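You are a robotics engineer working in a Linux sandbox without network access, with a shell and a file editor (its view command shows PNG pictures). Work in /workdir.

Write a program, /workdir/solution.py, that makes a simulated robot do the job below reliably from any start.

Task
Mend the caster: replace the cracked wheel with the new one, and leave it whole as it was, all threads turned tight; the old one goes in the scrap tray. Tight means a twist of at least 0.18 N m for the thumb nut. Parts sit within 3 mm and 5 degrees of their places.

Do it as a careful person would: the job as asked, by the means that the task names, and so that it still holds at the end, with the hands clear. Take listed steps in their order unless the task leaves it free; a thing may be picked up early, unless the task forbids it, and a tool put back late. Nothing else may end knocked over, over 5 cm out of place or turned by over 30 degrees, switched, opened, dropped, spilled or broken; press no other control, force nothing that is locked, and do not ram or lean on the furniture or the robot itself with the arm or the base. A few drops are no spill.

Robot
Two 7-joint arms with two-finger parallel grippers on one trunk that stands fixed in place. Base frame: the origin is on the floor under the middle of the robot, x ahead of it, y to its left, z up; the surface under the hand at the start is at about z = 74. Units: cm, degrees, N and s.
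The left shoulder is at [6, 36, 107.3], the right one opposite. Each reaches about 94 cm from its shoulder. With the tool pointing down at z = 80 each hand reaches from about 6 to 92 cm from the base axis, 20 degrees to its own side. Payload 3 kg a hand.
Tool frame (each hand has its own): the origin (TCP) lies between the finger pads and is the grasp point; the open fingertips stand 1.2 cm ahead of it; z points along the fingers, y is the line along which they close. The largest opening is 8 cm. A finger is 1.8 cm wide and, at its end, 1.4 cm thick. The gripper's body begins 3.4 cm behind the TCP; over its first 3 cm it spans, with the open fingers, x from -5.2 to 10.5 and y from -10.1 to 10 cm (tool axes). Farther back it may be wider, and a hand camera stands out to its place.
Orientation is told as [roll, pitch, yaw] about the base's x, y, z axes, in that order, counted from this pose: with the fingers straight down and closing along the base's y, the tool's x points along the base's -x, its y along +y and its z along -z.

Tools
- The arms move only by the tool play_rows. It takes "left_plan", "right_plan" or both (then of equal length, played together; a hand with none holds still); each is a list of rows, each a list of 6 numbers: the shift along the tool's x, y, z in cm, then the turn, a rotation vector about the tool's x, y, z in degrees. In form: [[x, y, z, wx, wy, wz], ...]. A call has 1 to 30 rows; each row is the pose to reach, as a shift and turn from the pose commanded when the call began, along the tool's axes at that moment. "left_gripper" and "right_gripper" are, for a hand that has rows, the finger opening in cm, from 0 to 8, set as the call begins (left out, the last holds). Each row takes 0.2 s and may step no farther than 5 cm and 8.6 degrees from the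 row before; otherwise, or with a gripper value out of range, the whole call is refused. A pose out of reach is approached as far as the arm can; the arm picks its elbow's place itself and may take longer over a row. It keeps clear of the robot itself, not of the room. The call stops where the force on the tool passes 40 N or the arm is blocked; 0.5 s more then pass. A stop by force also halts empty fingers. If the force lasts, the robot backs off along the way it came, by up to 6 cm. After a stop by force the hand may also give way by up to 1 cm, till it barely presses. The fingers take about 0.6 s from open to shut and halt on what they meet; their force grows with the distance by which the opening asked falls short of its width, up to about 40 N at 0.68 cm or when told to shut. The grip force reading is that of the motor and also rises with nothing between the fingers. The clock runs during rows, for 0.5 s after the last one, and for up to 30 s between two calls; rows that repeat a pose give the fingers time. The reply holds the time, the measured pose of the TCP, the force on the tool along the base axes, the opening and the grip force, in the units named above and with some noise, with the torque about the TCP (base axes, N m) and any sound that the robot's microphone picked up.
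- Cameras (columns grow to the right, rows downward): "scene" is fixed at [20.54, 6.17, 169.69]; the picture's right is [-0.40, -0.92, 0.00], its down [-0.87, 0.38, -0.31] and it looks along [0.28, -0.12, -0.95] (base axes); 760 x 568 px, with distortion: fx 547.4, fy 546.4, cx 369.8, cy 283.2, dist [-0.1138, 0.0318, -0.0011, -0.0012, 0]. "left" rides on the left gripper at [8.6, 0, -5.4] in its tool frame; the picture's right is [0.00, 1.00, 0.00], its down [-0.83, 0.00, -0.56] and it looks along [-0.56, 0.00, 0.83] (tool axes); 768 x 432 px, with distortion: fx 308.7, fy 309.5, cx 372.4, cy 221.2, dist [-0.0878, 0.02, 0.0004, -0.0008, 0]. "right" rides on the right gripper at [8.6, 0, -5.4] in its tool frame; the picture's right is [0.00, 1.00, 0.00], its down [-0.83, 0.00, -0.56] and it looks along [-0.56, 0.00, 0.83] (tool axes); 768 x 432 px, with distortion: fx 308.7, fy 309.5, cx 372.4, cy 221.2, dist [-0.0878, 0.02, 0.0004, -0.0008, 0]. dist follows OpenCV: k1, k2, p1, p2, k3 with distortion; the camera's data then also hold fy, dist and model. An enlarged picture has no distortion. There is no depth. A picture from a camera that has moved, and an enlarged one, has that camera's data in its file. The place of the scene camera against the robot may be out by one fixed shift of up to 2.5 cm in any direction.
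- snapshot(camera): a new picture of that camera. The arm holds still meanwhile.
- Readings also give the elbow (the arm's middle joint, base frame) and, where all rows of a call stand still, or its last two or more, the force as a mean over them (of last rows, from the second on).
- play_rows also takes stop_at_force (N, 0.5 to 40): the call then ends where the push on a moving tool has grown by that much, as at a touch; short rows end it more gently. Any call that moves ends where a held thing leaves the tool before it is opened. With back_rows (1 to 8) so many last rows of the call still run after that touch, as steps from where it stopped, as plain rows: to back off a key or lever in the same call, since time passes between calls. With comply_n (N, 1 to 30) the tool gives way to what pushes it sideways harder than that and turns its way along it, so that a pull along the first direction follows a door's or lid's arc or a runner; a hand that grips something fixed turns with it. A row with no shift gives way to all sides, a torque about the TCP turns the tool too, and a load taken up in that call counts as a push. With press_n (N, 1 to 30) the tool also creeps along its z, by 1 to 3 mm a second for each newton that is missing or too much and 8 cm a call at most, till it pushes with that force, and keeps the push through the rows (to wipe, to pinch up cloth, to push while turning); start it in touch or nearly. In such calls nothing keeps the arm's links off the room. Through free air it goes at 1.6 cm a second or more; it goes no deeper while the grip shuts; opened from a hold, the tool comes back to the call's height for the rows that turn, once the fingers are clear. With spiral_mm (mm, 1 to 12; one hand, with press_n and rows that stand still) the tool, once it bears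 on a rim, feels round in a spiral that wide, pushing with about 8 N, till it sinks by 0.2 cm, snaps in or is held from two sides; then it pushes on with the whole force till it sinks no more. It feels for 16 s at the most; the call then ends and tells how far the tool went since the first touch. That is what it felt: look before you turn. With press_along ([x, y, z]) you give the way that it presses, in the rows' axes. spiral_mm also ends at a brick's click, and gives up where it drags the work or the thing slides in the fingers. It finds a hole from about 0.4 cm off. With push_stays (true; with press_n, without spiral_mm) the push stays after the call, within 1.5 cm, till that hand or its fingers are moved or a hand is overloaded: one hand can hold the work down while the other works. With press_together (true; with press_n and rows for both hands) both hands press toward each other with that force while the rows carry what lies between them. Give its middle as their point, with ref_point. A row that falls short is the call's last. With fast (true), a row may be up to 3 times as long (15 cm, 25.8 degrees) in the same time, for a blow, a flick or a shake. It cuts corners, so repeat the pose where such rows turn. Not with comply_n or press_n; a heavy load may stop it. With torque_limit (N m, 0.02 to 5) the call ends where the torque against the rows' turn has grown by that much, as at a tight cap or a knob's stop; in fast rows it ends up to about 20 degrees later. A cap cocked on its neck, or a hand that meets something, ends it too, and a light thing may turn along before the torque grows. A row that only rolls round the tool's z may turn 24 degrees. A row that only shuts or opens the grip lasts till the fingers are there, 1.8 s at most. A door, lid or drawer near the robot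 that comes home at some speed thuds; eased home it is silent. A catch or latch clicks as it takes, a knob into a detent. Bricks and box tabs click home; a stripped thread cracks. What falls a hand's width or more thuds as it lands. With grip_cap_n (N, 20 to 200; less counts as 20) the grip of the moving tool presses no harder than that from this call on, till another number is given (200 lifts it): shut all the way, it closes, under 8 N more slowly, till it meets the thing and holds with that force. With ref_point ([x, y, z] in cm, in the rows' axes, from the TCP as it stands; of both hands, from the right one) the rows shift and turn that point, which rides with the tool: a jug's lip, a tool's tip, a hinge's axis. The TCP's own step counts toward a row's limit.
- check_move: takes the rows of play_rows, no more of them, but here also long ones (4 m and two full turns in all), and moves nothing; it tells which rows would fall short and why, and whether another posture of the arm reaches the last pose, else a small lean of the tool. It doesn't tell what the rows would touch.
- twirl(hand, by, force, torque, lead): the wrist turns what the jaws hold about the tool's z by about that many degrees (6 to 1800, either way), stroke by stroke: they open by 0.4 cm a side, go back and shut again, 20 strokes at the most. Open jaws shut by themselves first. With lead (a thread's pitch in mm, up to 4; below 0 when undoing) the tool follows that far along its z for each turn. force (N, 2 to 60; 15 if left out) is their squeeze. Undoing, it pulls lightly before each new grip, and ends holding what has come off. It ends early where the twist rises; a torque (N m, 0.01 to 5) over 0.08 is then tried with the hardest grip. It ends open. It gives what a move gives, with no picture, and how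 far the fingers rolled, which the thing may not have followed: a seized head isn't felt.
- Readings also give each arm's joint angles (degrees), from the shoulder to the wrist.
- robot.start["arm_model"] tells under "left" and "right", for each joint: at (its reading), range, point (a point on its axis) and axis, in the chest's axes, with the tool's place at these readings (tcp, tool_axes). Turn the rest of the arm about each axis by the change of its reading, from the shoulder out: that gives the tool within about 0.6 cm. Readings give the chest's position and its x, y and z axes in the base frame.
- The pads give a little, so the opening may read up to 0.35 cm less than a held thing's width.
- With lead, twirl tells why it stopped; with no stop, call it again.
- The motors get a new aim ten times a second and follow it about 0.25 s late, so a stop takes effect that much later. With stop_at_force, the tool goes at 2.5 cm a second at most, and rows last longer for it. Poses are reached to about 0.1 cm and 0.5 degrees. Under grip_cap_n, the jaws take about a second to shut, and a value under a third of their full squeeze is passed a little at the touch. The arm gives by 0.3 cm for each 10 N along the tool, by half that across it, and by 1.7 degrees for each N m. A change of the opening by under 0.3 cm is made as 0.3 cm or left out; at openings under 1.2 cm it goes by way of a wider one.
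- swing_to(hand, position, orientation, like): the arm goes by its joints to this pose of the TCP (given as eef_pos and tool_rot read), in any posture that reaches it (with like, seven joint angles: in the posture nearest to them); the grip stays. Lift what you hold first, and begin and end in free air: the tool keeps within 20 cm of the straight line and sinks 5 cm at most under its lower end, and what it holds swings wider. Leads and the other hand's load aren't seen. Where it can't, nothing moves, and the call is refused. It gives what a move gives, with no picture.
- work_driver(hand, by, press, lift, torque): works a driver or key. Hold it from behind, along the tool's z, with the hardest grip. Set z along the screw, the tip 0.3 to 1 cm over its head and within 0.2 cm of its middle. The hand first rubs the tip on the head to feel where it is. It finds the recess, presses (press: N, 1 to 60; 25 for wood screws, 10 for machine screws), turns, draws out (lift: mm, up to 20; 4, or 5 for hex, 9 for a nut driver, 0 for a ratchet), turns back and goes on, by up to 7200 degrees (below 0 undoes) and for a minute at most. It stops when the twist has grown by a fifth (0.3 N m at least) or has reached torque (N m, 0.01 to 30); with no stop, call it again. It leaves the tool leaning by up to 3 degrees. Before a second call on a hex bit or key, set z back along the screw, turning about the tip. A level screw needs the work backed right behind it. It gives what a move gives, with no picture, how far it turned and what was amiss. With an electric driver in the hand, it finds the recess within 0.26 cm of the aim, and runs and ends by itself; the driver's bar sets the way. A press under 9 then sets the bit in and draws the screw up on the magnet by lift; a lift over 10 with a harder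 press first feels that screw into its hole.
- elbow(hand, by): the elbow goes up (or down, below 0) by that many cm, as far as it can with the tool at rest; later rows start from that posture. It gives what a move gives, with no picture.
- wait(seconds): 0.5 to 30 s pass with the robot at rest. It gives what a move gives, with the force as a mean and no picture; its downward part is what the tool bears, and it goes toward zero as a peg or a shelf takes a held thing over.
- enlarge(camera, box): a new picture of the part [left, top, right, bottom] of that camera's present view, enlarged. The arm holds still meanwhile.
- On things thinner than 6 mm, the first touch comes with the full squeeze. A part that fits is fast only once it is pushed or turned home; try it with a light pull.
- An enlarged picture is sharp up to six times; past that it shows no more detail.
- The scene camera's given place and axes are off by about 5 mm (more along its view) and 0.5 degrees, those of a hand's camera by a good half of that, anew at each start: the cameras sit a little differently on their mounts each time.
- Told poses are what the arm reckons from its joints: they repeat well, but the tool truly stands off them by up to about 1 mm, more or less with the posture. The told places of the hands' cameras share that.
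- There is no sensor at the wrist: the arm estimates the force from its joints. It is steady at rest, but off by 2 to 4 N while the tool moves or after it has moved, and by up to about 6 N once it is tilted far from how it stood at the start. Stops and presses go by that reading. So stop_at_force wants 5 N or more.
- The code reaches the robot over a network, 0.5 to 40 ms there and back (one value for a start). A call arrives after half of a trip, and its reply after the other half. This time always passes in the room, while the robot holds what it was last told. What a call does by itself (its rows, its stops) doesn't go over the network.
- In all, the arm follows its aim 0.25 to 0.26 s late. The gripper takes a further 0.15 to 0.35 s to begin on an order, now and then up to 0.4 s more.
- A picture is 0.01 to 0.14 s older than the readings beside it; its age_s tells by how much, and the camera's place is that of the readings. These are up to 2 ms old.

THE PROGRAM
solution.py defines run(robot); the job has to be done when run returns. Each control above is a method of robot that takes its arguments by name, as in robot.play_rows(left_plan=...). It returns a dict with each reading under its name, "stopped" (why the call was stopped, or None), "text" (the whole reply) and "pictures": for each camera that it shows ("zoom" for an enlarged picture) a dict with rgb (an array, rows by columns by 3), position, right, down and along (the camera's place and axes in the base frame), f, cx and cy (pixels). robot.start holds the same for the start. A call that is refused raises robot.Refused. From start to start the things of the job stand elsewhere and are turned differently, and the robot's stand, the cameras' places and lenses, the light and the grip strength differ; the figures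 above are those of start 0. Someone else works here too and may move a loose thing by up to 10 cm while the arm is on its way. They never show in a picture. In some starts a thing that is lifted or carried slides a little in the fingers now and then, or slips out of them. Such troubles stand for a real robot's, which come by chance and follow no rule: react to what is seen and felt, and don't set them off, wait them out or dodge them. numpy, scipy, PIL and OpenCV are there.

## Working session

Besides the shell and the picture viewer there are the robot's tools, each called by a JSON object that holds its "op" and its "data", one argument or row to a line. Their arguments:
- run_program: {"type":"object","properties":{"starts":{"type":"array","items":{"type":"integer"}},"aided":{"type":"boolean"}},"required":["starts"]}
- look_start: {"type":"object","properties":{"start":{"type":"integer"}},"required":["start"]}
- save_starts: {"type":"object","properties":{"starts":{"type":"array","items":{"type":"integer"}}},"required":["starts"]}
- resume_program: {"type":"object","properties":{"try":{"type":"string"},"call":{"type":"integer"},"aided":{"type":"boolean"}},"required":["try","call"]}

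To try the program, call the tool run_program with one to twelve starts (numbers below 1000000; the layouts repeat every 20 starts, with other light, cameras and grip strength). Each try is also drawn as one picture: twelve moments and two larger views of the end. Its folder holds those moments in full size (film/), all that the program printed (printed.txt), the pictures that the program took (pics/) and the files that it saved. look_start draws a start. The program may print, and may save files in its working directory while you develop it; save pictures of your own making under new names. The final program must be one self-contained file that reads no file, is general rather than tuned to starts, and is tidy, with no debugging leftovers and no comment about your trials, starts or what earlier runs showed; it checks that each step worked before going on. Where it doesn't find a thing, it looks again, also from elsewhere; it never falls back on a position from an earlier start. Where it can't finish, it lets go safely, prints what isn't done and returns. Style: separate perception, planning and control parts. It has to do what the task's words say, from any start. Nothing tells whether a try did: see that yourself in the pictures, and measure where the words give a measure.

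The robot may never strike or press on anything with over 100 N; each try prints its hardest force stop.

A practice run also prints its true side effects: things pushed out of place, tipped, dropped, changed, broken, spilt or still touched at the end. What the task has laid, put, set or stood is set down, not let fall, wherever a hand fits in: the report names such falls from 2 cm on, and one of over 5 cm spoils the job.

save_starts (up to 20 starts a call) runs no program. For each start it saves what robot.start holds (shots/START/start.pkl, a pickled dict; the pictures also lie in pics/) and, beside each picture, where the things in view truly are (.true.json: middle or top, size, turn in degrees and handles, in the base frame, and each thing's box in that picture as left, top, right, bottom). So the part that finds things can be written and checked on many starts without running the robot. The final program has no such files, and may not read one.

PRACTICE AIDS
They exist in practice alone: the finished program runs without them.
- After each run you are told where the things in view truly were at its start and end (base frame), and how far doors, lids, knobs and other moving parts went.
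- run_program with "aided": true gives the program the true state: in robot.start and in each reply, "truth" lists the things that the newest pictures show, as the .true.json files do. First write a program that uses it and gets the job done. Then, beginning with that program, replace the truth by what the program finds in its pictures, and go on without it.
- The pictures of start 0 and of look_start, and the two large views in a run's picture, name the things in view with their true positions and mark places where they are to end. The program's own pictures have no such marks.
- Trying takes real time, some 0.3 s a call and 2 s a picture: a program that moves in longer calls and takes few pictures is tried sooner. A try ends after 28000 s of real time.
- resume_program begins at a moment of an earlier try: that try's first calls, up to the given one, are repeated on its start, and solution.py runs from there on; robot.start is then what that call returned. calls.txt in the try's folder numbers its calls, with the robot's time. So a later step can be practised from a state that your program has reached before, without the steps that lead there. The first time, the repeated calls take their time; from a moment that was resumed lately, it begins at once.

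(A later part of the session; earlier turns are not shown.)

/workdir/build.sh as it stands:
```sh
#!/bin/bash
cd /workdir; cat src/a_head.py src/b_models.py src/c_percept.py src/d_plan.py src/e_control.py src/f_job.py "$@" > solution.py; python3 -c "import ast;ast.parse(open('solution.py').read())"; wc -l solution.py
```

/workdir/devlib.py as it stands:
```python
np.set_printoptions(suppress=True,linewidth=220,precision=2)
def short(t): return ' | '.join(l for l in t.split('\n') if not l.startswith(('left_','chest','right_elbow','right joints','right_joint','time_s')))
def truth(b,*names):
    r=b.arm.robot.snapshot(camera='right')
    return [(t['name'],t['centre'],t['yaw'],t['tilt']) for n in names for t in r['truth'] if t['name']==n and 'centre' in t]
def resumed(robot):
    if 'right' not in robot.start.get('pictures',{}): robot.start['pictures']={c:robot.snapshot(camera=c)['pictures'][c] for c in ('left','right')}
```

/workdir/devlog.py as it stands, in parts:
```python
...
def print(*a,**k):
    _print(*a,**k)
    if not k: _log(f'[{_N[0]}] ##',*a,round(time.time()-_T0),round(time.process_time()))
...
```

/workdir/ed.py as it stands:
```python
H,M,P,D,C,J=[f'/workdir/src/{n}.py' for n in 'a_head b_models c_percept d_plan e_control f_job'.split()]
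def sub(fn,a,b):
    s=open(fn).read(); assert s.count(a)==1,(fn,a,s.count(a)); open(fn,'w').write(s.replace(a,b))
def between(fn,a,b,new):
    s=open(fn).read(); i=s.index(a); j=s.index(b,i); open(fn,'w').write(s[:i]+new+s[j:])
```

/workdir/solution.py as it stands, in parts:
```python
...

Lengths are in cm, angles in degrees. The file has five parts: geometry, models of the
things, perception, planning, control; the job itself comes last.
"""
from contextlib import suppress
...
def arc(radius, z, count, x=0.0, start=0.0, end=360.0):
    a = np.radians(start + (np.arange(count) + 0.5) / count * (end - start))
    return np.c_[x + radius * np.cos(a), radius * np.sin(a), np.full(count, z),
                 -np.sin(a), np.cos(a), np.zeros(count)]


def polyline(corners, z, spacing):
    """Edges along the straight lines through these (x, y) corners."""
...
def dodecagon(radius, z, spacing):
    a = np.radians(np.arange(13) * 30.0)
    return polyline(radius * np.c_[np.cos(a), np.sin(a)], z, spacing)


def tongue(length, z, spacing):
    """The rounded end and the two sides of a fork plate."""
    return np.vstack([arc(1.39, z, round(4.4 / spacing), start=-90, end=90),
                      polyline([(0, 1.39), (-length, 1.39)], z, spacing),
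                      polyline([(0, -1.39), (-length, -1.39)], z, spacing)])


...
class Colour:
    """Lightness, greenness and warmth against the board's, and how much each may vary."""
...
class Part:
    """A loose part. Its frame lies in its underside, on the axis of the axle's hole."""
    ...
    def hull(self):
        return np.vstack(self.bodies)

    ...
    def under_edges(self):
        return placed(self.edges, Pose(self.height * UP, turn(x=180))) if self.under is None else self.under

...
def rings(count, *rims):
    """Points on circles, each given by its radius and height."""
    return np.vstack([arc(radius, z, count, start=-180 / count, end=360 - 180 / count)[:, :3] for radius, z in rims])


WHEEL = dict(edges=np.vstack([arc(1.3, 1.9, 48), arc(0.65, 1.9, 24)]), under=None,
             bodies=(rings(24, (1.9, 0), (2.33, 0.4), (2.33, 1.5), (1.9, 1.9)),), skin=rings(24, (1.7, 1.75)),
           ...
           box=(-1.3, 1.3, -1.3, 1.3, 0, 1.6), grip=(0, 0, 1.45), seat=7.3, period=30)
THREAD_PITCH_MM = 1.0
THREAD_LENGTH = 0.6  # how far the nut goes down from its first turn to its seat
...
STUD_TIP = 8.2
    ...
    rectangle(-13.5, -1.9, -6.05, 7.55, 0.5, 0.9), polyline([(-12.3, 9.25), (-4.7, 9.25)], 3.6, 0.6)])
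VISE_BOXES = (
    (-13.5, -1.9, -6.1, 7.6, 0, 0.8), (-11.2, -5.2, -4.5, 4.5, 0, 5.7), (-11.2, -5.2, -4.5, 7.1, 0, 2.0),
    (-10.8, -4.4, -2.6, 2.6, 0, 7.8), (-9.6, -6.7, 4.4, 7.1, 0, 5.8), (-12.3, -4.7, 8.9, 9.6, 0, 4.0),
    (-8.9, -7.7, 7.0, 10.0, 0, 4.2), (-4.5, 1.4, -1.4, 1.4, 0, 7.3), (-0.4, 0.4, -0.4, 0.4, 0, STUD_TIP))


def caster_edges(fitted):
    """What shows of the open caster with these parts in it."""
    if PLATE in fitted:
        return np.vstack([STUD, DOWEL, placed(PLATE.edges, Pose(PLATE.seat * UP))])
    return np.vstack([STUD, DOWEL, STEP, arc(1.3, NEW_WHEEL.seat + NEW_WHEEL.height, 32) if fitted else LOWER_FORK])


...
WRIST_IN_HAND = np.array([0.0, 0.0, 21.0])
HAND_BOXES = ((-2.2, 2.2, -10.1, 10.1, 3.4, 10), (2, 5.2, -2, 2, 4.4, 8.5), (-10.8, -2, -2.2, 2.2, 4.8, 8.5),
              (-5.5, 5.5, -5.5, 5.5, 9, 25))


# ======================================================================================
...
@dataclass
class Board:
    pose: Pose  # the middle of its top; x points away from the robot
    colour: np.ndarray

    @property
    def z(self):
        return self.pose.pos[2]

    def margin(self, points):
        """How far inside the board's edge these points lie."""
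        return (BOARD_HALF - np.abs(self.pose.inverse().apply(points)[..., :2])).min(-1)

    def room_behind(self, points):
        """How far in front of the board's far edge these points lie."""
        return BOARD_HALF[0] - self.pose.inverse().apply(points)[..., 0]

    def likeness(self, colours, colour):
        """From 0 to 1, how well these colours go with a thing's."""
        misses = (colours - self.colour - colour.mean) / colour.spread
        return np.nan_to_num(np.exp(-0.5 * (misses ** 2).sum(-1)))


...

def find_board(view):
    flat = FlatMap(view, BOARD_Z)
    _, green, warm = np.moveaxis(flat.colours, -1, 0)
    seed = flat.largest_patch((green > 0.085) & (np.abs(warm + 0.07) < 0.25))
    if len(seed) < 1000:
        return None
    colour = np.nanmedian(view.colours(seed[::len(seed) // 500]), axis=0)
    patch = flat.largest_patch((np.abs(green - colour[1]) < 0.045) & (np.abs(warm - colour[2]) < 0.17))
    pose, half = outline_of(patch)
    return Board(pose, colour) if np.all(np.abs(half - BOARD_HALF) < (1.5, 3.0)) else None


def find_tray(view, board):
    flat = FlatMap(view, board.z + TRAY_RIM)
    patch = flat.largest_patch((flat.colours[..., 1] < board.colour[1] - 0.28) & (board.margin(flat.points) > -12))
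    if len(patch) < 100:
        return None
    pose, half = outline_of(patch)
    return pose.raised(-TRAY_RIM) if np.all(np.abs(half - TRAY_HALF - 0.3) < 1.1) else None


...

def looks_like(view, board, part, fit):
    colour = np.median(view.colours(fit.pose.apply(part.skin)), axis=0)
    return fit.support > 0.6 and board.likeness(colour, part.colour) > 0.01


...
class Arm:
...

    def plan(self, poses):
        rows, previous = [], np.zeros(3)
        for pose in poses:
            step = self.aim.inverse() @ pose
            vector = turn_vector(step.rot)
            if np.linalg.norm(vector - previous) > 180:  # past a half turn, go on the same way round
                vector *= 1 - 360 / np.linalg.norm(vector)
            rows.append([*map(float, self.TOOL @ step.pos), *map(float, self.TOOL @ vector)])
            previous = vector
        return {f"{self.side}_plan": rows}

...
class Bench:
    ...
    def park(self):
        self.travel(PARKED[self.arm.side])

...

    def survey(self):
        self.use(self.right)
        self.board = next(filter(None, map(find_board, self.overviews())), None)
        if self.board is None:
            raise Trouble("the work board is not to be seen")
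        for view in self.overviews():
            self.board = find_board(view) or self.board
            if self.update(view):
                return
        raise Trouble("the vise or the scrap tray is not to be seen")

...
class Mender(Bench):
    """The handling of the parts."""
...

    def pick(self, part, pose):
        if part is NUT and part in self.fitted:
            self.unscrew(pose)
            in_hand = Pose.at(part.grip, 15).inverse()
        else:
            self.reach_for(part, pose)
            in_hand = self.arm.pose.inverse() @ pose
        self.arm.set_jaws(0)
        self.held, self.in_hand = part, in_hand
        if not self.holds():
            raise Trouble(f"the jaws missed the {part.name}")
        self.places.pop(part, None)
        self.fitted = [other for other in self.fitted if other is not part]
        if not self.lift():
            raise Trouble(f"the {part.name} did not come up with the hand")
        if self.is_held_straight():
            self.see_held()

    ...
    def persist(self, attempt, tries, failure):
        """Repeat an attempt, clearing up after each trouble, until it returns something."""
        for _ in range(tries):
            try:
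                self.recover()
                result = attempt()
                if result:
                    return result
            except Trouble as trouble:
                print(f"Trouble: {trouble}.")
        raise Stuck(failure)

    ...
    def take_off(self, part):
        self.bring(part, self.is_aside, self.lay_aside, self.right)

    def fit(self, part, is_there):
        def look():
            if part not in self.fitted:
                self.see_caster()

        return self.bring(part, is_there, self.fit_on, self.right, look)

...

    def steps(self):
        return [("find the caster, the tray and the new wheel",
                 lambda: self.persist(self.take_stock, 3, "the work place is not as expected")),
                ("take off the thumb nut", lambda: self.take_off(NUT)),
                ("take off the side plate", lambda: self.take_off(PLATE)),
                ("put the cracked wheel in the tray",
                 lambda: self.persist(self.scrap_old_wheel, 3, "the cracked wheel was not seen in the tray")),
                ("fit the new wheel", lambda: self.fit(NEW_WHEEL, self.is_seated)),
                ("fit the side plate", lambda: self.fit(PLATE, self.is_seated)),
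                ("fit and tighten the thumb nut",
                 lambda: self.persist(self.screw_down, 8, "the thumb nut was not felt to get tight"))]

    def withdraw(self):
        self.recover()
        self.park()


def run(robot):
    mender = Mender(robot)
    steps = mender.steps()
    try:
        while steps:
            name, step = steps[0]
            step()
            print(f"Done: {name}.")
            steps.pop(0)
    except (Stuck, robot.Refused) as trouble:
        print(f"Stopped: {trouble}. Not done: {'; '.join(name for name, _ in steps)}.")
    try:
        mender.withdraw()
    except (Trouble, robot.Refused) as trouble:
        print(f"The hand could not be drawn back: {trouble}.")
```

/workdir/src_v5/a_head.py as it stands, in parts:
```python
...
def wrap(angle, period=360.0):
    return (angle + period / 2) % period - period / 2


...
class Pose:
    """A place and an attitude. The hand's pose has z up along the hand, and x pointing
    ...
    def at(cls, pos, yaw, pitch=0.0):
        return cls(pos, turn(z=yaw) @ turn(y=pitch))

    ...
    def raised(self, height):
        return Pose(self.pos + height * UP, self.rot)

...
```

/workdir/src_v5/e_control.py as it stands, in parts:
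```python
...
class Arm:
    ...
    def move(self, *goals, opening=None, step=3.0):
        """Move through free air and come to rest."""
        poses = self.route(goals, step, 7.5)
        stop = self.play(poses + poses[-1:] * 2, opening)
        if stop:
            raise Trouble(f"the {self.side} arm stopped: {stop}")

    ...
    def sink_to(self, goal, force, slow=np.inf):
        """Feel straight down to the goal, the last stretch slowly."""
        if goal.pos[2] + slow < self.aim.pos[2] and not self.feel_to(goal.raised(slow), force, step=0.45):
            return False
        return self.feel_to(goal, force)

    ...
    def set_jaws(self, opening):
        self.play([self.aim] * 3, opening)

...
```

```bash
cd /workdir; cat > e16.py <<'EOF'
from ed import *
between(M,'WHEEL = dict(','THREAD_PITCH_MM','''WHEEL_SHAPE = dict(
    edges=np.vstack([arc(1.3, 1.9, 48), arc(0.65, 1.9, 24)]),
    under=None,
    bodies=(rings(24, (1.9, 0), (2.33, 0.4), (2.33, 1.5), (1.9, 1.9)),),
    skin=rings(24, (1.7, 1.75)),
    box=(-2.25, 2.25, -2.25, 2.25, 0, 1.9), grip=(0, 0, 1.4), seat=4.4, period=0)
NEW_WHEEL = Part("new wheel", colour=Colour((-1.3, -0.1, 0.05), (0.45, 0.1, 0.16)), **WHEEL_SHAPE)
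OLD_WHEEL = Part("cracked wheel", colour=Colour((-0.4, -0.11, 0.55), (0.5, 0.07, 0.18)), **WHEEL_SHAPE)
PLATE = Part(
    "side plate",
    edges=np.vstack([tongue(4.35, 0.9, 0.2), polyline([(-4.35, -1.39), (-4.35, 1.39)], 0.9, 0.2),
                     arc(0.355, 0.9, 16), arc(0.3, 0.9, 16, x=-3.6)]),
    under=None,
    bodies=(np.vstack([rings(24, (1.39, 0), (1.39, 0.9)), *product([-4.35], [-1.39, 1.39], [0, 0.9])]),),
    skin=rings(24, (0.9, 0.9)) - (1.8, 0, 0),
    colour=Colour((-0.1, 0.03, 0.55), (0.7, 0.06, 0.22)),
    box=(-4.35, 1.39, -1.39, 1.39, 0, 0.9), grip=(-1.5, 0, 1.4), seat=6.4, period=360)
NUT = Part(
    "thumb nut",
    edges=np.vstack([dodecagon(1.2, 1.6, 0.2), dodecagon(1.35, 1.49, 0.2),
                     dodecagon(0.438, 1.6, 0.11), dodecagon(0.334, 1.495, 0.09)]),
    under=np.vstack([dodecagon(1.35, 0.53, 0.2), arc(0.82, 0, 36), arc(0.438, 0, 24), arc(0.334, 0.105, 24)]),
    bodies=(rings(12, (1.35, 0.53), (1.35, 1.49), (1.2, 1.6)), rings(24, (0.85, 0), (0.85, 0.5))),
    skin=rings(24, (0.8, 1.6)),
    colour=Colour((-0.3, 0.2, 1.15), (0.8, 0.12, 0.4)),
    box=(-1.3, 1.3, -1.3, 1.3, 0, 1.6), grip=(0, 0, 1.45), seat=7.3, period=30)
''')
between(M,'VISE_BOXES = (','\n\n\ndef caster_edges','''VISE_BOXES = (
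    (-13.5, -1.9, -6.1, 7.6, 0, 0.8),                                    # foot
    (-11.2, -5.2, -4.5, 4.5, 0, 5.7), (-11.2, -5.2, -4.5, 7.1, 0, 2.0),  # jaws and bed
    (-10.8, -4.4, -2.6, 2.6, 0, 7.8),                                    # the caster's block
    (-9.6, -6.7, 4.4, 7.1, 0, 5.8), (-8.9, -7.7, 7.0, 10.0, 0, 4.2),     # post and spindle
    (-12.3, -4.7, 8.9, 9.6, 0, 4.0),                                     # handle
    (-4.5, 1.4, -1.4, 1.4, 0, 7.3), (-0.4, 0.4, -0.4, 0.4, 0, STUD_TIP))  # fork and stud''')
between(M,'HAND_BOXES = (','\n\n\n','''HAND_BOXES = (
    (-2.2, 2.2, -10.1, 10.1, 3.4, 10), (2, 5.2, -2, 2, 4.4, 8.5),  # the gripper's body
    (-10.8, -2, -2.2, 2.2, 4.8, 8.5),                              # camera
    (-5.5, 5.5, -5.5, 5.5, 9, 25))                                 # wrist''')
sub(H,'''Lengths are in cm, angles in degrees. The file has five parts: geometry, models of the
things, perception, planning, control; the job itself comes last.
''','''The hand cameras find each part by fitting a model of its edges. A part is looked for before it
is taken, in the jaws, and where it was put; one that has moved or slipped is searched for again.

Lengths are in cm, angles in degrees. The parts of this file are geometry, models of the things,
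perception, planning, control, and the job itself.
''')
sub(P,'''class Board:
''','''class Board:
    """The work board; its colour is the reference for all others."""
''')
sub(P,'''def find_board(view):
''','''def find_board(view):
    """The green board, if all of it is in view, else None."""
''')
sub(P,'''def find_tray(view, board):
''','''def find_tray(view, board):
    """The pose of the red tray, if all of it is in view, else None."""
''')
sub(P,'''def looks_like(view, board, part, fit):
''','''def looks_like(view, board, part, fit):
    """Whether both the edges and the colour at a fit are the part's."""
''')
sub(C,'''    def plan(self, poses):
''','''    def plan(self, poses):
        """The poses as rows for this hand."""
''')
sub(J,'''    def survey(self):
''','''    def survey(self):
        """Find the board, the tray and the vise."""
''')
sub(J,'''    def pick(self, part, pose):
''','''    def pick(self, part, pose):
        """Take a part and lift it clear."""
''')
sub(J,'''            except Trouble as trouble:
                print(f"Trouble: {trouble}.")
''','''            except (Trouble, self.arm.robot.Refused) as trouble:
                print(f"Trying again: {trouble}.")
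''')
between(J,'    def steps(self):','XXXXEND','') if False else None
s=open(J).read(); i=s.index('    def steps(self):')
open(J,'w').write(s[:i]+'''    def withdraw(self):
        """Take the hand away from the work; returns whether it is empty."""
        self.park()
        return self.held is None

    def steps(self):
        """The job's steps in their order, each a name and an action that raises Stuck if it fails."""
        return [("find the caster, the tray and the new wheel",
                 lambda: self.persist(self.take_stock, 3, "the work place is not as expected")),
                ("take off the thumb nut", lambda: self.take_off(NUT)),
                ("take off the side plate", lambda: self.take_off(PLATE)),
                ("put the cracked wheel in the tray",
                 lambda: self.persist(self.scrap_old_wheel, 3, "the cracked wheel was not seen in the tray")),
                ("fit the new wheel", lambda: self.fit(NEW_WHEEL, self.is_seated)),
                ("fit the side plate", lambda: self.fit(PLATE, self.is_seated)),
                ("fit and tighten the thumb nut",
                 lambda: self.persist(self.screw_down, 8, "the thumb nut was not felt to get tight"))]


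def run(robot):
    mender = Mender(robot)
    steps = mender.steps()
    try:
        while steps:
            name, step = steps[0]
            step()
            print(f"Done: {name}.")
            steps.pop(0)
    except Stuck as trouble:
        print(f"Stopped: {trouble}. Not done: {'; '.join(name for name, _ in steps)}.")
    try:
        mender.persist(mender.withdraw, 3, "the hand could not be drawn back")
    except Stuck as trouble:
        print(f"Stopped: {trouble}.")
''')
EOF
python3 e16.py; ./build.sh; awk 'length>120{print FILENAME":"FNR": "length}' src/*.py; sed -n '/^VISE_BOXES/,/^# Perception/p' solution.py; python3 - <<'EOF'
import numpy as np
a={};b={}
exec(''.join(open(f'/workdir/src/{n}.py').read() for n in ('a_head','b_models')),a.__class__(__name__='__main__') if False else globals())
new=dict(V=sorted(VISE_BOXES),H=HAND_BOXES,P=[(p.name,p.edges.sum(),p.hull.sum(),p.skin.sum(),p.colour.mean,p.colour.spread,p.box,p.grip,p.seat,p.period,p.under_edges.sum()) for p in (NEW_WHEEL,OLD_WHEEL,PLATE,NUT)])
exec(''.join(open(f'/workdir/src_v5/{n}.py').read() for n in ('a_head','b_models')),globals())
old=dict(V=sorted(VISE_BOXES),H=HAND_BOXES,P=[(p.name,p.edges.sum(),p.hull.sum(),p.skin.sum(),p.colour.mean,p.colour.spread,p.box,p.grip,p.seat,p.period,p.under_edges.sum()) for p in (NEW_WHEEL,OLD_WHEEL,PLATE,NUT)])
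print(new==old)
EOF
```

```text
1598 solution.py
VISE_BOXES = (
    (-13.5, -1.9, -6.1, 7.6, 0, 0.8),                                    # foot
    (-11.2, -5.2, -4.5, 4.5, 0, 5.7), (-11.2, -5.2, -4.5, 7.1, 0, 2.0),  # jaws and bed
    (-10.8, -4.4, -2.6, 2.6, 0, 7.8),                                    # the caster's block
    (-9.6, -6.7, 4.4, 7.1, 0, 5.8), (-8.9, -7.7, 7.0, 10.0, 0, 4.2),     # post and spindle
    (-12.3, -4.7, 8.9, 9.6, 0, 4.0),                                     # handle
    (-4.5, 1.4, -1.4, 1.4, 0, 7.3), (-0.4, 0.4, -0.4, 0.4, 0, STUD_TIP))  # fork and stud


def caster_edges(fitted):
    """What shows of the open caster with these parts in it."""
    if PLATE in fitted:
        return np.vstack([STUD, DOWEL, placed(PLATE.edges, Pose(PLATE.seat * UP))])
    return np.vstack([STUD, DOWEL, STEP, arc(1.3, NEW_WHEEL.seat + NEW_WHEEL.height, 32) if fitted else LOWER_FORK])


BOARD_Z = 74.9  # roughly; the true height is measured
BOARD_HALF = np.array([17.5, 45.0])
TRAY_HALF, TRAY_RIM, TRAY_FLOOR = 6.0, 2.2, 0.4

SHOULDER = np.array([6.0, 36.0])  # the left one
WRIST_OFFSET = 45.0               # the middle of the wrist's range is turned inward by this
FINGERTIP = 1.2
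CAMERA_IN_HAND = np.array([-8.6, 0.0, 5.4])
WRIST_IN_HAND = np.array([0.0, 0.0, 21.0])
HAND_BOXES = (
    (-2.2, 2.2, -10.1, 10.1, 3.4, 10), (2, 5.2, -2, 2, 4.4, 8.5),  # the gripper's body
    (-10.8, -2, -2.2, 2.2, 4.8, 8.5),                              # camera
    (-5.5, 5.5, -5.5, 5.5, 9, 25))                                 # wrist


# ======================================================================================
# Perception
True
```

```bash
cd /workdir; grep -c "development\|open(\|pickle\|truth" solution.py; md5sum solution.py; cp solution.py tmp/final_a.py
```

```text
0
e973dd94ee55d308a0383db36e725c89  solution.py
```

{"op": "run_program", "data": {
  "starts": [160,162,163,165,166,167,169,171,174,176,178,179],
  "aided": false
}}

```text
start 160: the program ran to its end; ended at 797 s after 255 calls; force stops 0; side effects: none; picture: runs/043_start160/film.png
truly, at the start (base frame, cm): caster vise middle [55.2, -2.9, 79.0], turned -95.0 degrees; new wheel middle [58.5, -32.6, 75.8], turned 32.0 degrees; side plate middle [52.9, -7.3, 81.8], turned -95.0 degrees; thumb nut middle [52.8, -8.8, 83.0], turned -95.0 degrees; cracked wheel middle [52.8, -8.8, 80.2], turned -95.0 degrees; scrap tray top [46.6, 17.8, 75.3], turned -89.0 degrees; caster leaflet middle [88.5, -0.2, 87.3], turned -96.0 degrees; scrap tray middle [46.6, 17.8, 76.0], turned -89.0 degrees; caster work board middle [55.9, -7.1, 74.4], turned -89.0 degrees
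truly, at the end (base frame, cm): caster vise middle [55.1, -3.1, 79.0], turned -96.0 degrees; new wheel middle [52.5, -8.9, 80.2], turned 71.0 degrees; side plate middle [52.7, -7.4, 81.8], turned -97.0 degrees; thumb nut middle [52.5, -8.9, 83.0], turned 61.0 degrees; cracked wheel middle [46.7, 17.7, 76.2], turned -79.0 degrees; scrap tray top [46.6, 17.8, 75.3], turned -89.0 degrees; caster work board middle [55.9, -7.1, 74.4], turned -89.0 degrees
Done: find the caster, the tray and the new wheel.
Done: take off the thumb nut.
Done: take off the side plate.
Done: put the cracked wheel in the tray.
Done: fit the new wheel.
Done: fit the side plate.
Done: fit and tighten the thumb nut.

start 162: the program ran to its end; ended at 746 s after 239 calls; force stops 0; side effects: none; picture: runs/043_start162/film.png
truly, at the start (base frame, cm): caster vise middle [56.3, 0.1, 79.0], turned -107.0 degrees; new wheel middle [62.7, -20.1, 75.8], turned 173.0 degrees; side plate middle [53.2, -3.7, 81.8], turned -107.0 degrees; thumb nut middle [52.8, -5.1, 83.0], turned -107.0 degrees; cracked wheel middle [52.8, -5.1, 80.2], turned -107.0 degrees; scrap tray top [53.4, 18.7, 75.3], turned -13.0 degrees; scrap tray middle [53.4, 18.7, 76.0], turned -13.0 degrees; caster work board middle [56.0, 7.1, 74.4], turned -90.0 degrees; caster leaflet middle [87.7, 15.7, 87.3], turned -94.0 degrees
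truly, at the end (base frame, cm): caster vise middle [56.3, 0.0, 79.0], turned -107.0 degrees; new wheel middle [52.7, -5.2, 80.2], turned -179.0 degrees; side plate middle [53.2, -3.8, 81.8], turned -107.0 degrees; thumb nut middle [52.7, -5.2, 83.0], turned -174.0 degrees; cracked wheel middle [53.3, 18.5, 76.2], turned -91.0 degrees; scrap tray top [53.4, 18.7, 75.3], turned -13.0 degrees
Done: find the caster, the tray and the new wheel.
Done: take off the thumb nut.
Done: take off the side plate.
Done: put the cracked wheel in the tray.
Done: fit the new wheel.
Done: fit the side plate.
Done: fit and tighten the thumb nut.

start 163: the program ran to its end; ended at 737 s after 244 calls; force stops 0; side effects: none; picture: runs/043_start163/film.png
truly, at the start (base frame, cm): caster vise middle [53.9, 6.5, 79.0], turned -132.0 degrees; new wheel middle [52.3, -19.0, 75.8], turned 70.0 degrees; side plate middle [49.4, 4.4, 81.8], turned -132.0 degrees; thumb nut middle [48.4, 3.3, 83.0], turned -132.0 degrees; cracked wheel middle [48.4, 3.3, 80.2], turned -132.0 degrees; scrap tray top [41.0, 32.1, 75.3], turned -90.0 degrees; scrap tray middle [41.0, 32.1, 76.0], turned -90.0 degrees; caster work board middle [50.1, 7.1, 74.4], turned -90.0 degrees; caster leaflet middle [82.4, 5.9, 87.3], turned -93.0 degrees
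truly, at the end (base frame, cm): caster vise middle [53.8, 6.3, 79.0], turned -133.0 degrees; new wheel middle [48.2, 3.2, 80.2], turned 53.0 degrees; side plate middle [49.2, 4.3, 81.8], turned -133.0 degrees; thumb nut middle [48.3, 3.2, 83.0], turned 29.0 degrees; cracked wheel middle [41.2, 31.8, 76.2], turned -98.0 degrees; scrap tray top [41.0, 32.1, 75.3], turned -90.0 degrees; scrap tray middle [41.0, 32.1, 76.0], turned -90.0 degrees
Done: find the caster, the tray and the new wheel.
Done: take off the thumb nut.
Done: take off the side plate.
Done: put the cracked wheel in the tray.
Done: fit the new wheel.
Trying again: the jaws missed the side plate.
Done: fit the side plate.
Done: fit and tighten the thumb nut.

start 165: the program ran to its end; ended at 747 s after 241 calls; force stops 0; side effects: none; picture: runs/043_start165/film.png
truly, at the start (base frame, cm): caster vise middle [52.5, 0.5, 79.0], turned -113.0 degrees; new wheel middle [53.7, -20.4, 75.8], turned 76.0 degrees; side plate middle [48.9, -2.9, 81.8], turned -113.0 degrees; thumb nut middle [48.3, -4.3, 83.0], turned -113.0 degrees; cracked wheel middle [48.3, -4.2, 80.2], turned -113.0 degrees; scrap tray top [36.3, 29.2, 75.3], turned -90.0 degrees; caster leaflet middle [78.4, 11.6, 87.3], turned -84.0 degrees; scrap tray middle [36.3, 29.2, 76.0], turned -90.0 degrees; caster work board middle [45.3, 4.3, 74.4], turned -90.0 degrees
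truly, at the end (base frame, cm): caster vise middle [52.3, 0.4, 79.0], turned -114.0 degrees; new wheel middle [48.1, -4.3, 80.2], turned 87.0 degrees; side plate middle [48.8, -3.0, 81.8], turned -114.0 degrees; thumb nut middle [48.1, -4.3, 83.0], turned 49.0 degrees; cracked wheel middle [36.5, 29.0, 76.2], turned -85.0 degrees; scrap tray top [36.3, 29.2, 75.3], turned -90.0 degrees
Done: find the caster, the tray and the new wheel.
Done: take off the thumb nut.
Done: take off the side plate.
Done: put the cracked wheel in the tray.
Done: fit the new wheel.
Done: fit the side plate.
Done: fit and tighten the thumb nut.

start 166: the program ran to its end; ended at 840 s after 274 calls; force stops 0; side effects: none; picture: runs/043_start166/film.png
truly, at the start (base frame, cm): caster vise middle [73.1, -3.2, 79.0], turned -46.0 degrees; new wheel middle [75.4, -28.7, 75.8], turned -122.0 degrees; side plate middle [74.9, -7.8, 81.8], turned -46.0 degrees; thumb nut middle [75.9, -8.9, 83.0], turned -46.0 degrees; cracked wheel middle [75.9, -8.9, 80.2], turned -46.0 degrees; scrap tray top [65.9, 25.7, 75.3], turned -90.0 degrees; scrap tray middle [65.9, 25.7, 76.0], turned -90.0 degrees; caster work board middle [74.9, 0.7, 74.4], turned -90.0 degrees
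truly, at the end (base frame, cm): caster vise middle [73.1, -3.5, 79.0], turned -47.0 degrees; new wheel middle [75.8, -9.2, 80.2], turned -46.0 degrees; side plate middle [74.8, -8.1, 81.8], turned -47.0 degrees; thumb nut middle [75.8, -9.2, 83.0], turned -32.0 degrees; cracked wheel middle [65.8, 25.8, 76.2], turned -100.0 degrees; scrap tray top [65.9, 25.7, 75.3], turned -90.0 degrees
Done: find the caster, the tray and the new wheel.
Done: take off the thumb nut.
Done: take off the side plate.
Done: put the cracked wheel in the tray.
Done: fit the new wheel.
Done: fit the side plate.
Done: fit and tighten the thumb nut.

start 167: the program ran to its end; ended at 771 s after 251 calls; force stops 0; side effects: none; picture: runs/043_start167/film.png
truly, at the start (base frame, cm): caster vise middle [41.0, -4.2, 79.0], turned -146.0 degrees; new wheel middle [57.1, -16.5, 75.8], turned 64.0 degrees; side plate middle [36.2, -5.2, 81.8], turned -146.0 degrees; thumb nut middle [35.0, -6.0, 83.0], turned -146.0 degrees; cracked wheel middle [35.0, -6.0, 80.2], turned -146.0 degrees; scrap tray top [35.6, 19.9, 75.3], turned -90.0 degrees; caster work board middle [44.5, -5.2, 74.4], turned -90.0 degrees; caster leaflet middle [80.3, 4.7, 87.3], turned -94.0 degrees; scrap tray middle [35.6, 19.9, 76.0], turned -90.0 degrees
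truly, at the end (base frame, cm): caster vise middle [40.6, -4.2, 79.0], turned -148.0 degrees; new wheel middle [34.5, -5.8, 80.2], turned 80.0 degrees; side plate middle [35.8, -5.0, 81.8], turned -148.0 degrees; thumb nut middle [34.5, -5.8, 83.0], turned 38.0 degrees; cracked wheel middle [35.7, 19.6, 76.2], turned -104.0 degrees; scrap tray top [35.6, 19.9, 75.3], turned -90.0 degrees; caster work board middle [44.5, -5.2, 74.4], turned -90.0 degrees
Done: find the caster, the tray and the new wheel.
Done: take off the thumb nut.
Done: take off the side plate.
Done: put the cracked wheel in the tray.
Done: fit the new wheel.
Trying again: the right arm stopped: stopped in row 15 (right hand): the held thing left the tool; the commanded pose is now the measured one.
Done: fit the side plate.
Done: fit and tighten the thumb nut.

start 169: the program ran to its end; ended at 735 s after 224 calls; force stops 0; side effects: none; picture: runs/043_start169/film.png
truly, at the start (base frame, cm): caster vise middle [49.2, -12.2, 79.0], turned -87.0 degrees; new wheel middle [65.4, -22.7, 75.8], turned -17.0 degrees; side plate middle [47.5, -16.8, 81.8], turned -87.0 degrees; thumb nut middle [47.6, -18.3, 83.0], turned -87.0 degrees; cracked wheel middle [47.6, -18.3, 80.2], turned -87.0 degrees; scrap tray top [46.6, 13.4, 75.3], turned -90.0 degrees; scrap tray middle [46.6, 13.4, 76.0], turned -90.0 degrees; caster work board middle [55.4, -11.7, 74.4], turned -90.0 degrees
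truly, at the end (base frame, cm): caster vise middle [49.0, -12.3, 79.0], turned -88.0 degrees; new wheel middle [47.3, -18.5, 80.2], turned 40.0 degrees; side plate middle [47.3, -16.9, 81.8], turned -88.0 degrees; thumb nut middle [47.3, -18.4, 83.0], turned -100.0 degrees; cracked wheel middle [46.3, 13.1, 76.2], turned -59.0 degrees; scrap tray top [46.6, 13.4, 75.3], turned -90.0 degrees; caster work board middle [55.4, -11.7, 74.4], turned -90.0 degrees
Done: find the caster, the tray and the new wheel.
Done: take off the thumb nut.
Done: take off the side plate.
Done: put the cracked wheel in the tray.
Done: fit the new wheel.
Done: fit the side plate.
Done: fit and tighten the thumb nut.

start 171: the program ran to its end; ended at 735 s after 245 calls; force stops 0; side effects: none; picture: runs/043_start171/film.png
truly, at the start (base frame, cm): caster vise middle [64.3, -11.5, 79.0], turned -142.0 degrees; new wheel middle [72.1, -41.1, 75.8], turned 95.0 degrees; side plate middle [59.5, -12.8, 81.8], turned -142.0 degrees; thumb nut middle [58.3, -13.7, 83.0], turned -142.0 degrees; cracked wheel middle [58.4, -13.7, 80.2], turned -142.0 degrees; scrap tray top [56.0, 12.2, 75.3], turned -90.0 degrees; scrap tray middle [56.0, 12.2, 76.0], turned -90.0 degrees; caster work board middle [64.9, -12.9, 74.4], turned -90.0 degrees
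truly, at the end (base frame, cm): caster vise middle [64.1, -11.5, 79.0], turned -143.0 degrees; new wheel middle [58.2, -13.7, 80.2], turned 77.0 degrees; side plate middle [59.4, -12.7, 81.8], turned -143.0 degrees; thumb nut middle [58.2, -13.7, 83.0], turned 53.0 degrees; cracked wheel middle [56.1, 12.1, 76.2], turned -118.0 degrees; scrap tray top [56.0, 12.2, 75.3], turned -90.0 degrees; caster work board middle [64.9, -12.9, 74.4], turned -90.0 degrees
Done: find the caster, the tray and the new wheel.
Done: take off the thumb nut.
Done: take off the side plate.
Done: put the cracked wheel in the tray.
Trying again: the jaws missed the new wheel.
Done: fit the new wheel.
Done: fit the side plate.
Done: fit and tighten the thumb nut.

start 174: the program ran to its end; ended at 810 s after 273 calls; force stops 0; side effects: none; picture: runs/043_start174/film.png
truly, at the start (base frame, cm): caster vise middle [71.5, 0.6, 79.0], turned -104.0 degrees; new wheel middle [65.0, -27.7, 75.8], turned 178.0 degrees; side plate middle [68.6, -3.4, 81.8], turned -104.0 degrees; thumb nut middle [68.2, -4.8, 83.0], turned -104.0 degrees; cracked wheel middle [68.2, -4.8, 80.2], turned -104.0 degrees; scrap tray top [56.2, 25.8, 75.3], turned -89.0 degrees; scrap tray middle [56.2, 25.8, 76.0], turned -89.0 degrees; caster work board middle [65.6, 0.9, 74.4], turned -89.0 degrees
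truly, at the end (base frame, cm): caster vise middle [71.5, 0.5, 79.0], turned -104.0 degrees; new wheel middle [68.2, -4.9, 80.2], turned -162.0 degrees; side plate middle [68.5, -3.4, 81.8], turned -104.0 degrees; thumb nut middle [68.2, -4.9, 83.0], turned -151.0 degrees; cracked wheel middle [56.0, 25.8, 76.2], turned 148.0 degrees; scrap tray top [56.2, 25.8, 75.3], turned -89.0 degrees
Done: find the caster, the tray and the new wheel.
Done: take off the thumb nut.
Done: take off the side plate.
Done: put the cracked wheel in the tray.
Done: fit the new wheel.
Done: fit the side plate.
Done: fit and tighten the thumb nut.

start 176: the program ran to its end; ended at 713 s after 220 calls; force stops 0; side effects: none; picture: runs/043_start176/film.png
truly, at the start (base frame, cm): caster vise middle [45.3, 4.6, 79.0], turned -74.0 degrees; new wheel middle [54.6, -17.8, 75.8], turned 41.0 degrees; side plate middle [44.7, -0.3, 81.8], turned -74.0 degrees; thumb nut middle [45.1, -1.8, 83.0], turned -74.0 degrees; cracked wheel middle [45.1, -1.7, 80.2], turned -74.0 degrees; scrap tray top [36.2, 27.7, 75.3], turned -90.0 degrees; caster work board middle [45.4, 2.8, 74.4], turned -90.0 degrees; caster leaflet middle [76.9, 0.1, 87.3], turned -93.0 degrees; scrap tray middle [36.2, 27.7, 76.0], turned -90.0 degrees
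truly, at the end (base frame, cm): caster vise middle [45.2, 4.4, 79.0], turned -75.0 degrees; new wheel middle [44.8, -2.0, 80.2], turned 90.0 degrees; side plate middle [44.5, -0.5, 81.8], turned -76.0 degrees; thumb nut middle [44.9, -2.0, 83.0], turned -59.0 degrees; cracked wheel middle [36.2, 27.5, 76.2], turned -56.0 degrees; scrap tray top [36.2, 27.7, 75.3], turned -90.0 degrees
Done: find the caster, the tray and the new wheel.
Done: take off the thumb nut.
Done: take off the side plate.
Done: put the cracked wheel in the tray.
Done: fit the new wheel.
Done: fit the side plate.
Done: fit and tighten the thumb nut.

start 178: the program ran to its end; ended at 775 s after 237 calls; force stops 0; side effects: none; picture: runs/043_start178/film.png
truly, at the start (base frame, cm): caster vise middle [52.9, -6.8, 79.0], turned -36.0 degrees; new wheel middle [66.2, -30.2, 75.8], turned 137.0 degrees; side plate middle [55.4, -11.0, 81.8], turned -36.0 degrees; thumb nut middle [56.6, -11.9, 83.0], turned -36.0 degrees; cracked wheel middle [56.6, -11.9, 80.2], turned -36.0 degrees; scrap tray top [45.6, 15.6, 75.3], turned -89.0 degrees; scrap tray middle [45.6, 15.6, 76.0], turned -89.0 degrees; caster work board middle [55.2, -9.1, 74.4], turned -89.0 degrees
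truly, at the end (base frame, cm): caster vise middle [52.9, -6.9, 79.0], turned -36.0 degrees; new wheel middle [56.6, -12.1, 80.2], turned -114.0 degrees; side plate middle [55.5, -11.1, 81.8], turned -36.0 degrees; thumb nut middle [56.6, -12.0, 83.0], turned 39.0 degrees; cracked wheel middle [45.8, 15.6, 76.2], turned -58.0 degrees; scrap tray top [45.6, 15.6, 75.3], turned -89.0 degrees; caster work board middle [55.2, -9.1, 74.4], turned -89.0 degrees
Done: find the caster, the tray and the new wheel.
Done: take off the thumb nut.
Done: take off the side plate.
Done: put the cracked wheel in the tray.
Done: fit the new wheel.
Done: fit the side plate.
Done: fit and tighten the thumb nut.

start 179: the program ran to its end; ended at 752 s after 234 calls; force stops 0; side effects: none; picture: runs/043_start179/film.png
truly, at the start (base frame, cm): caster vise middle [50.6, -8.9, 79.0], turned -114.0 degrees; new wheel middle [45.4, -32.4, 75.8], turned -17.0 degrees; side plate middle [47.0, -12.3, 81.8], turned -114.0 degrees; thumb nut middle [46.4, -13.6, 83.0], turned -114.0 degrees; cracked wheel middle [46.4, -13.6, 80.2], turned -114.0 degrees; scrap tray top [37.0, 19.0, 75.3], turned -90.0 degrees; scrap tray middle [37.0, 19.0, 76.0], turned -90.0 degrees; caster leaflet middle [76.8, 5.3, 87.3], turned -92.0 degrees; caster work board middle [46.0, -6.1, 74.4], turned -90.0 degrees
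truly, at the end (base frame, cm): caster vise middle [50.4, -9.0, 79.0], turned -115.0 degrees; new wheel middle [46.2, -13.7, 80.2], turned -7.0 degrees; side plate middle [46.8, -12.4, 81.8], turned -114.0 degrees; thumb nut middle [46.1, -13.7, 83.0], turned -99.0 degrees; cracked wheel middle [37.3, 18.8, 76.2], turned -79.0 degrees; scrap tray top [37.0, 19.0, 75.3], turned -90.0 degrees; caster work board middle [46.0, -6.1, 74.4], turned -90.0 degrees
Done: find the caster, the tray and the new wheel.
Done: take off the thumb nut.
Done: take off the side plate.
Done: put the cracked wheel in the tray.
Done: fit the new wheel.
Done: fit the side plate.
Done: fit and tighten the thumb nut.
```

View /workdir/runs/043_start167/film.png

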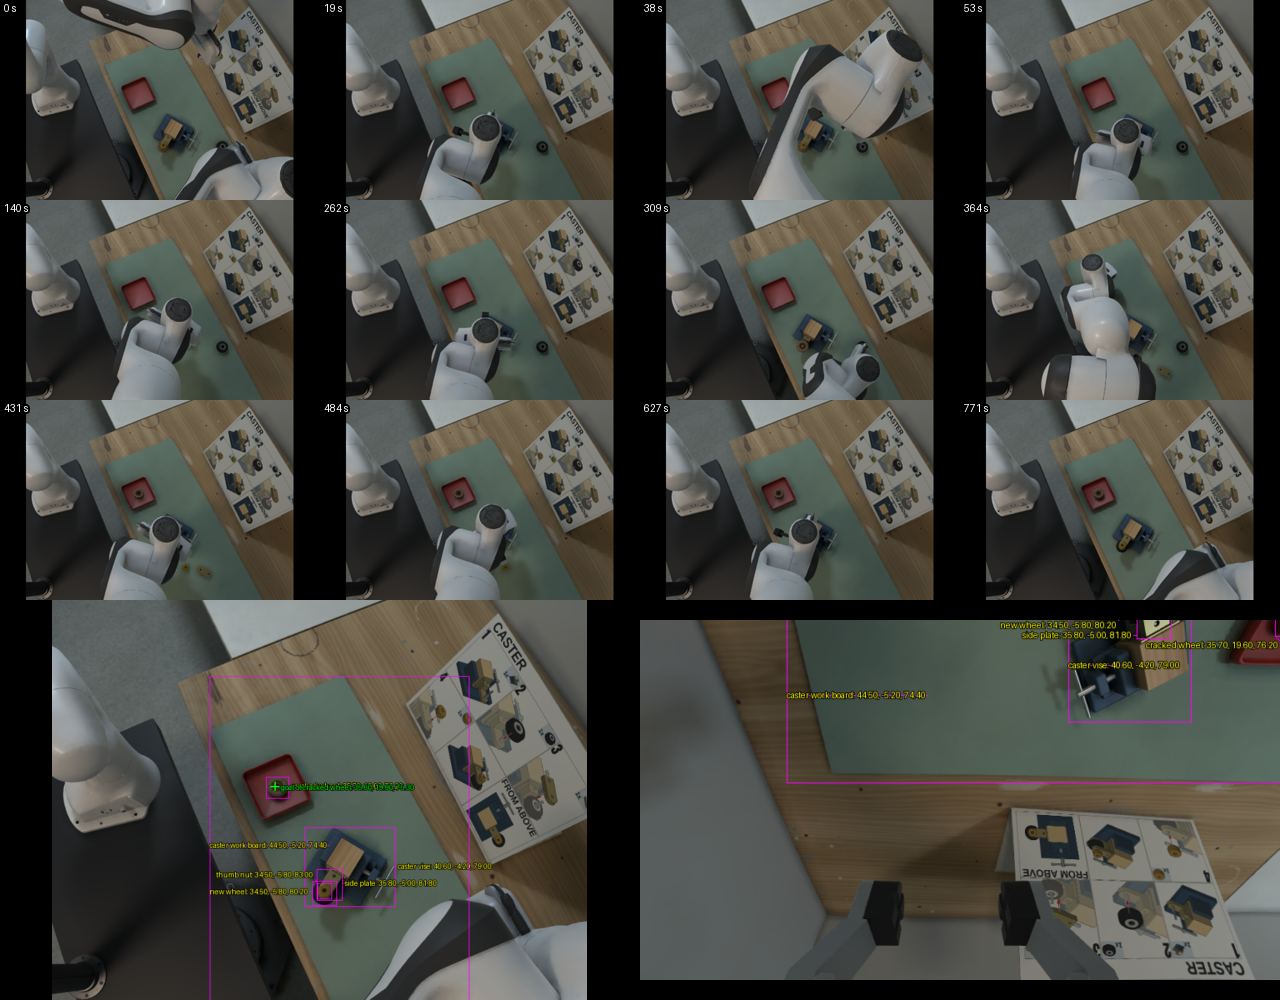

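```bash
cd /workdir; ls runs/043_start167 runs/043_start167/pics | head -40; ls runs/043_start167/pics | tail -4; tail -25 runs/043_start167/calls.txt; cat e14.py
```

```text
runs/043_start167:
calls.txt
film
film.png
pics
printed.txt
solution.py

runs/043_start167/pics:
000_left.json
000_left.png
000_right.json
000_right.png
000_scene.json
000_scene.png
005_right.json
005_right.png
008_right.json
008_right.png
009_zoom.json
009_zoom.png
013_zoom.json
013_zoom.png
016_zoom.json
016_zoom.png
020_zoom.json
020_zoom.png
025_zoom.json
025_zoom.png
028_zoom.json
028_zoom.png
032_zoom.json
032_zoom.png
036_right.json
036_right.png
037_zoom.json
037_zoom.png
040_zoom.json
040_zoom.png
043_zoom.json
270_zoom.json
270_zoom.png
280_zoom.json
280_zoom.png
227 636.6 s play_rows
228 639.9 s play_rows
229 705.5 s twirl
230 707.4 s play_rows
231 711.1 s play_rows
232 711.1 s enlarge
233 711.7 s check_move
234 714.2 s play_rows
235 715.2 s play_rows
236 718.5 s play_rows
237 747.0 s twirl
238 748.1 s play_rows
239 750.7 s play_rows
240 750.7 s enlarge
241 751.3 s check_move
242 753.6 s play_rows
243 754.5 s play_rows
244 757.9 s play_rows
245 759.4 s play_rows
246 761.7 s play_rows
247 763.3 s play_rows
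248 764.4 s play_rows
249 766.9 s play_rows
250 766.9 s enlarge
251 771.4 s play_rows

def run(robot):
    resumed(robot); robot=_R(robot)
    b=Mender(robot); b.arm=b.right
    b.board=Board(Pose.at([75.58,0.97,75.03],0.2),np.array([4.4,0.16,-0.18]))
    b.right.mount=np.array([0.09,-0.36,0.23,0.14,-0.48,0.27])
    b.caster=Pose.at([75.85,-8.9,75.03],-46.7); b.tray=Pose.at([65.88,25,75.03],0)
    b.places={NEW_WHEEL:Pose.at([75.39,-28.63,75.0],0)}
    b.fitted=[OLD_WHEEL,PLATE]
    print(truth(b,'thumb nut'))
    p=b.bring(NUT,b.is_aside,b.lay_aside,b.right)
    print(p.pos,p.tilt,truth(b,'thumb nut'))
```

```bash
cd /workdir; cat > e17.py <<'EOF'

def run(robot):
    resumed(robot)
    b=Mender(robot); b.arm=A=b.right
    def nut():
        r=robot.snapshot(camera='right')
        return [t for t in r['truth'] if t['name']=='thumb nut' and 'centre' in t][0]
    T={t['name']:t for c in ('scene','right') for t in robot.snapshot(camera=c)['truth'] if 'centre' in t}
    n=T['thumb nut']; c=np.array(n['centre']); yaw=T['side plate']['yaw']+180
    yaw+=wrap(n['yaw']+15-yaw,30)
    hand=Pose.at(c+[0,0,0.85],yaw)
    A.move(hand.raised(4),opening=4.6); A.sink_to(hand,9); A.set_jaws(0)
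    def tq():
        return np.mean([robot.wait(seconds=0.5)['right_torque'][2] for _ in range(4)])
    t0=tq(); start=A.aim; print('nut',nut()['yaw'],'zero',t0)
    for a in (-0.5,-1,-1.5,-2,-3,-4,-6,0,1,2,3,4,6,9,14,20):
        p=start@Pose.at(np.zeros(3),a)
        robot.play_rows(**A.plan([p]*3)); A.aim=p
        print(f"hand {a:5.1f} torque {tq()-t0:6.3f} nut yaw {nut()['yaw']}")
EOF
./build.sh devlib.py e17.py; for s in 160 169 178; do tail -1 runs/043_start$s/calls.txt; done
```

```text
1624 solution.py
255 797.1 s play_rows
224 734.7 s play_rows
237 774.9 s play_rows
```

{"op": "resume_program", "data": {
  "try": "043_start169",
  "call": 224,
  "aided": true
}}

```text
start 169: the program ran to its end; ended at 834 s after 109 calls; force stops 0; side effects: caster nut is still touched; picture: runs/044_start169/film.png
truly, at the start (base frame, cm): caster vise middle [49.2, -12.2, 79.0], turned -87.0 degrees; new wheel middle [65.4, -22.7, 75.8], turned -17.0 degrees; side plate middle [47.5, -16.8, 81.8], turned -87.0 degrees; thumb nut middle [47.6, -18.3, 83.0], turned -87.0 degrees; cracked wheel middle [47.6, -18.3, 80.2], turned -87.0 degrees; scrap tray top [46.6, 13.4, 75.3], turned -90.0 degrees; scrap tray middle [46.6, 13.4, 76.0], turned -90.0 degrees; caster work board middle [55.4, -11.7, 74.4], turned -90.0 degrees
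truly, at the end (base frame, cm): caster vise middle [49.0, -12.3, 79.0], turned -88.0 degrees; new wheel middle [47.2, -18.5, 80.2], turned 40.0 degrees; side plate middle [47.3, -16.9, 81.8], turned -89.0 degrees; thumb nut middle [47.3, -18.4, 83.0], turned -75.0 degrees; cracked wheel middle [46.3, 13.1, 76.2], turned -59.0 degrees; scrap tray top [46.6, 13.4, 75.3], turned -90.0 degrees; caster work board middle [55.4, -11.7, 74.4], turned -90.0 degrees; scrap tray middle [46.6, 13.4, 76.0], turned -90.0 degrees; caster leaflet middle [87.6, -13.4, 87.3], turned -87.0 degrees
nut -100.0 zero 0.155
hand  -0.5 torque  0.100 nut yaw -100.0
hand  -1.0 torque  0.090 nut yaw -100.0
hand  -1.5 torque  0.092 nut yaw -100.0
hand  -2.0 torque  0.152 nut yaw -100.0
hand  -3.0 torque  0.010 nut yaw -101.0
hand  -4.0 torque -0.048 nut yaw -101.0
hand  -6.0 torque  0.073 nut yaw -101.0
hand   0.0 torque -0.055 nut yaw -95.0
hand   1.0 torque -0.090 nut yaw -94.0
hand   2.0 torque -0.110 nut yaw -93.0
hand   3.0 torque -0.087 nut yaw -92.0
hand   4.0 torque -0.125 nut yaw -91.0
hand   6.0 torque -0.022 nut yaw -89.0
hand   9.0 torque -0.122 nut yaw -86.0
hand  14.0 torque -0.035 nut yaw -81.0
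hand  20.0 torque -0.035 nut yaw -75.0
```

```bash
cd /workdir; grep -l "torque" e*.py st1.py | tr '\n' ' '; echo; ls runs | head -40 | tr '\n' ' '; echo; grep -il "torque\|twist" runs/0[0-3]*/printed.txt | tr '\n' ' '
```

```text
e17.py e2.py e3.py e8.py e9.py 
002_start0 003_start0 004_start0 005_start0 006_start1 007_start1 008_start1 009_start1 010_start0 010_start11 010_start13 010_start16 010_start18 010_start2 010_start3 010_start4 010_start5 010_start6 010_start7 010_start8 011_start1 012_start1 013_start1 014_start1 015_start2 015_start6 016_start0 016_start21 016_start23 016_start24 016_start25 016_start27 016_start28 016_start29 016_start30 016_start31 016_start33 016_start34 017_start23 018_start24 
runs/002_start0/printed.txt runs/003_start0/printed.txt runs/006_start1/printed.txt runs/012_start1/printed.txt runs/013_start1/printed.txt runs/015_start2/printed.txt runs/015_start6/printed.txt runs/016_start0/printed.txt runs/016_start21/printed.txt runs/016_start27/printed.txt runs/016_start28/printed.txt runs/016_start30/printed.txt runs/016_start31/printed.txt runs/016_start33/printed.txt runs/016_start34/printed.txt runs/018_start24/printed.txt runs/019_start34/printed.txt runs/021_start43/printed.txt runs/021_start45/printed.txt runs/021_start47/printed.txt runs/021_start49/printed.txt runs/021_start52/printed.txt runs/021_start54/printed.txt runs/021_start55/printed.txt runs/021_start56/printed.txt runs/021_start57/printed.txt runs/021_start58/printed.txt runs/021_start59/printed.txt runs/024_start59/printed.txt 
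```

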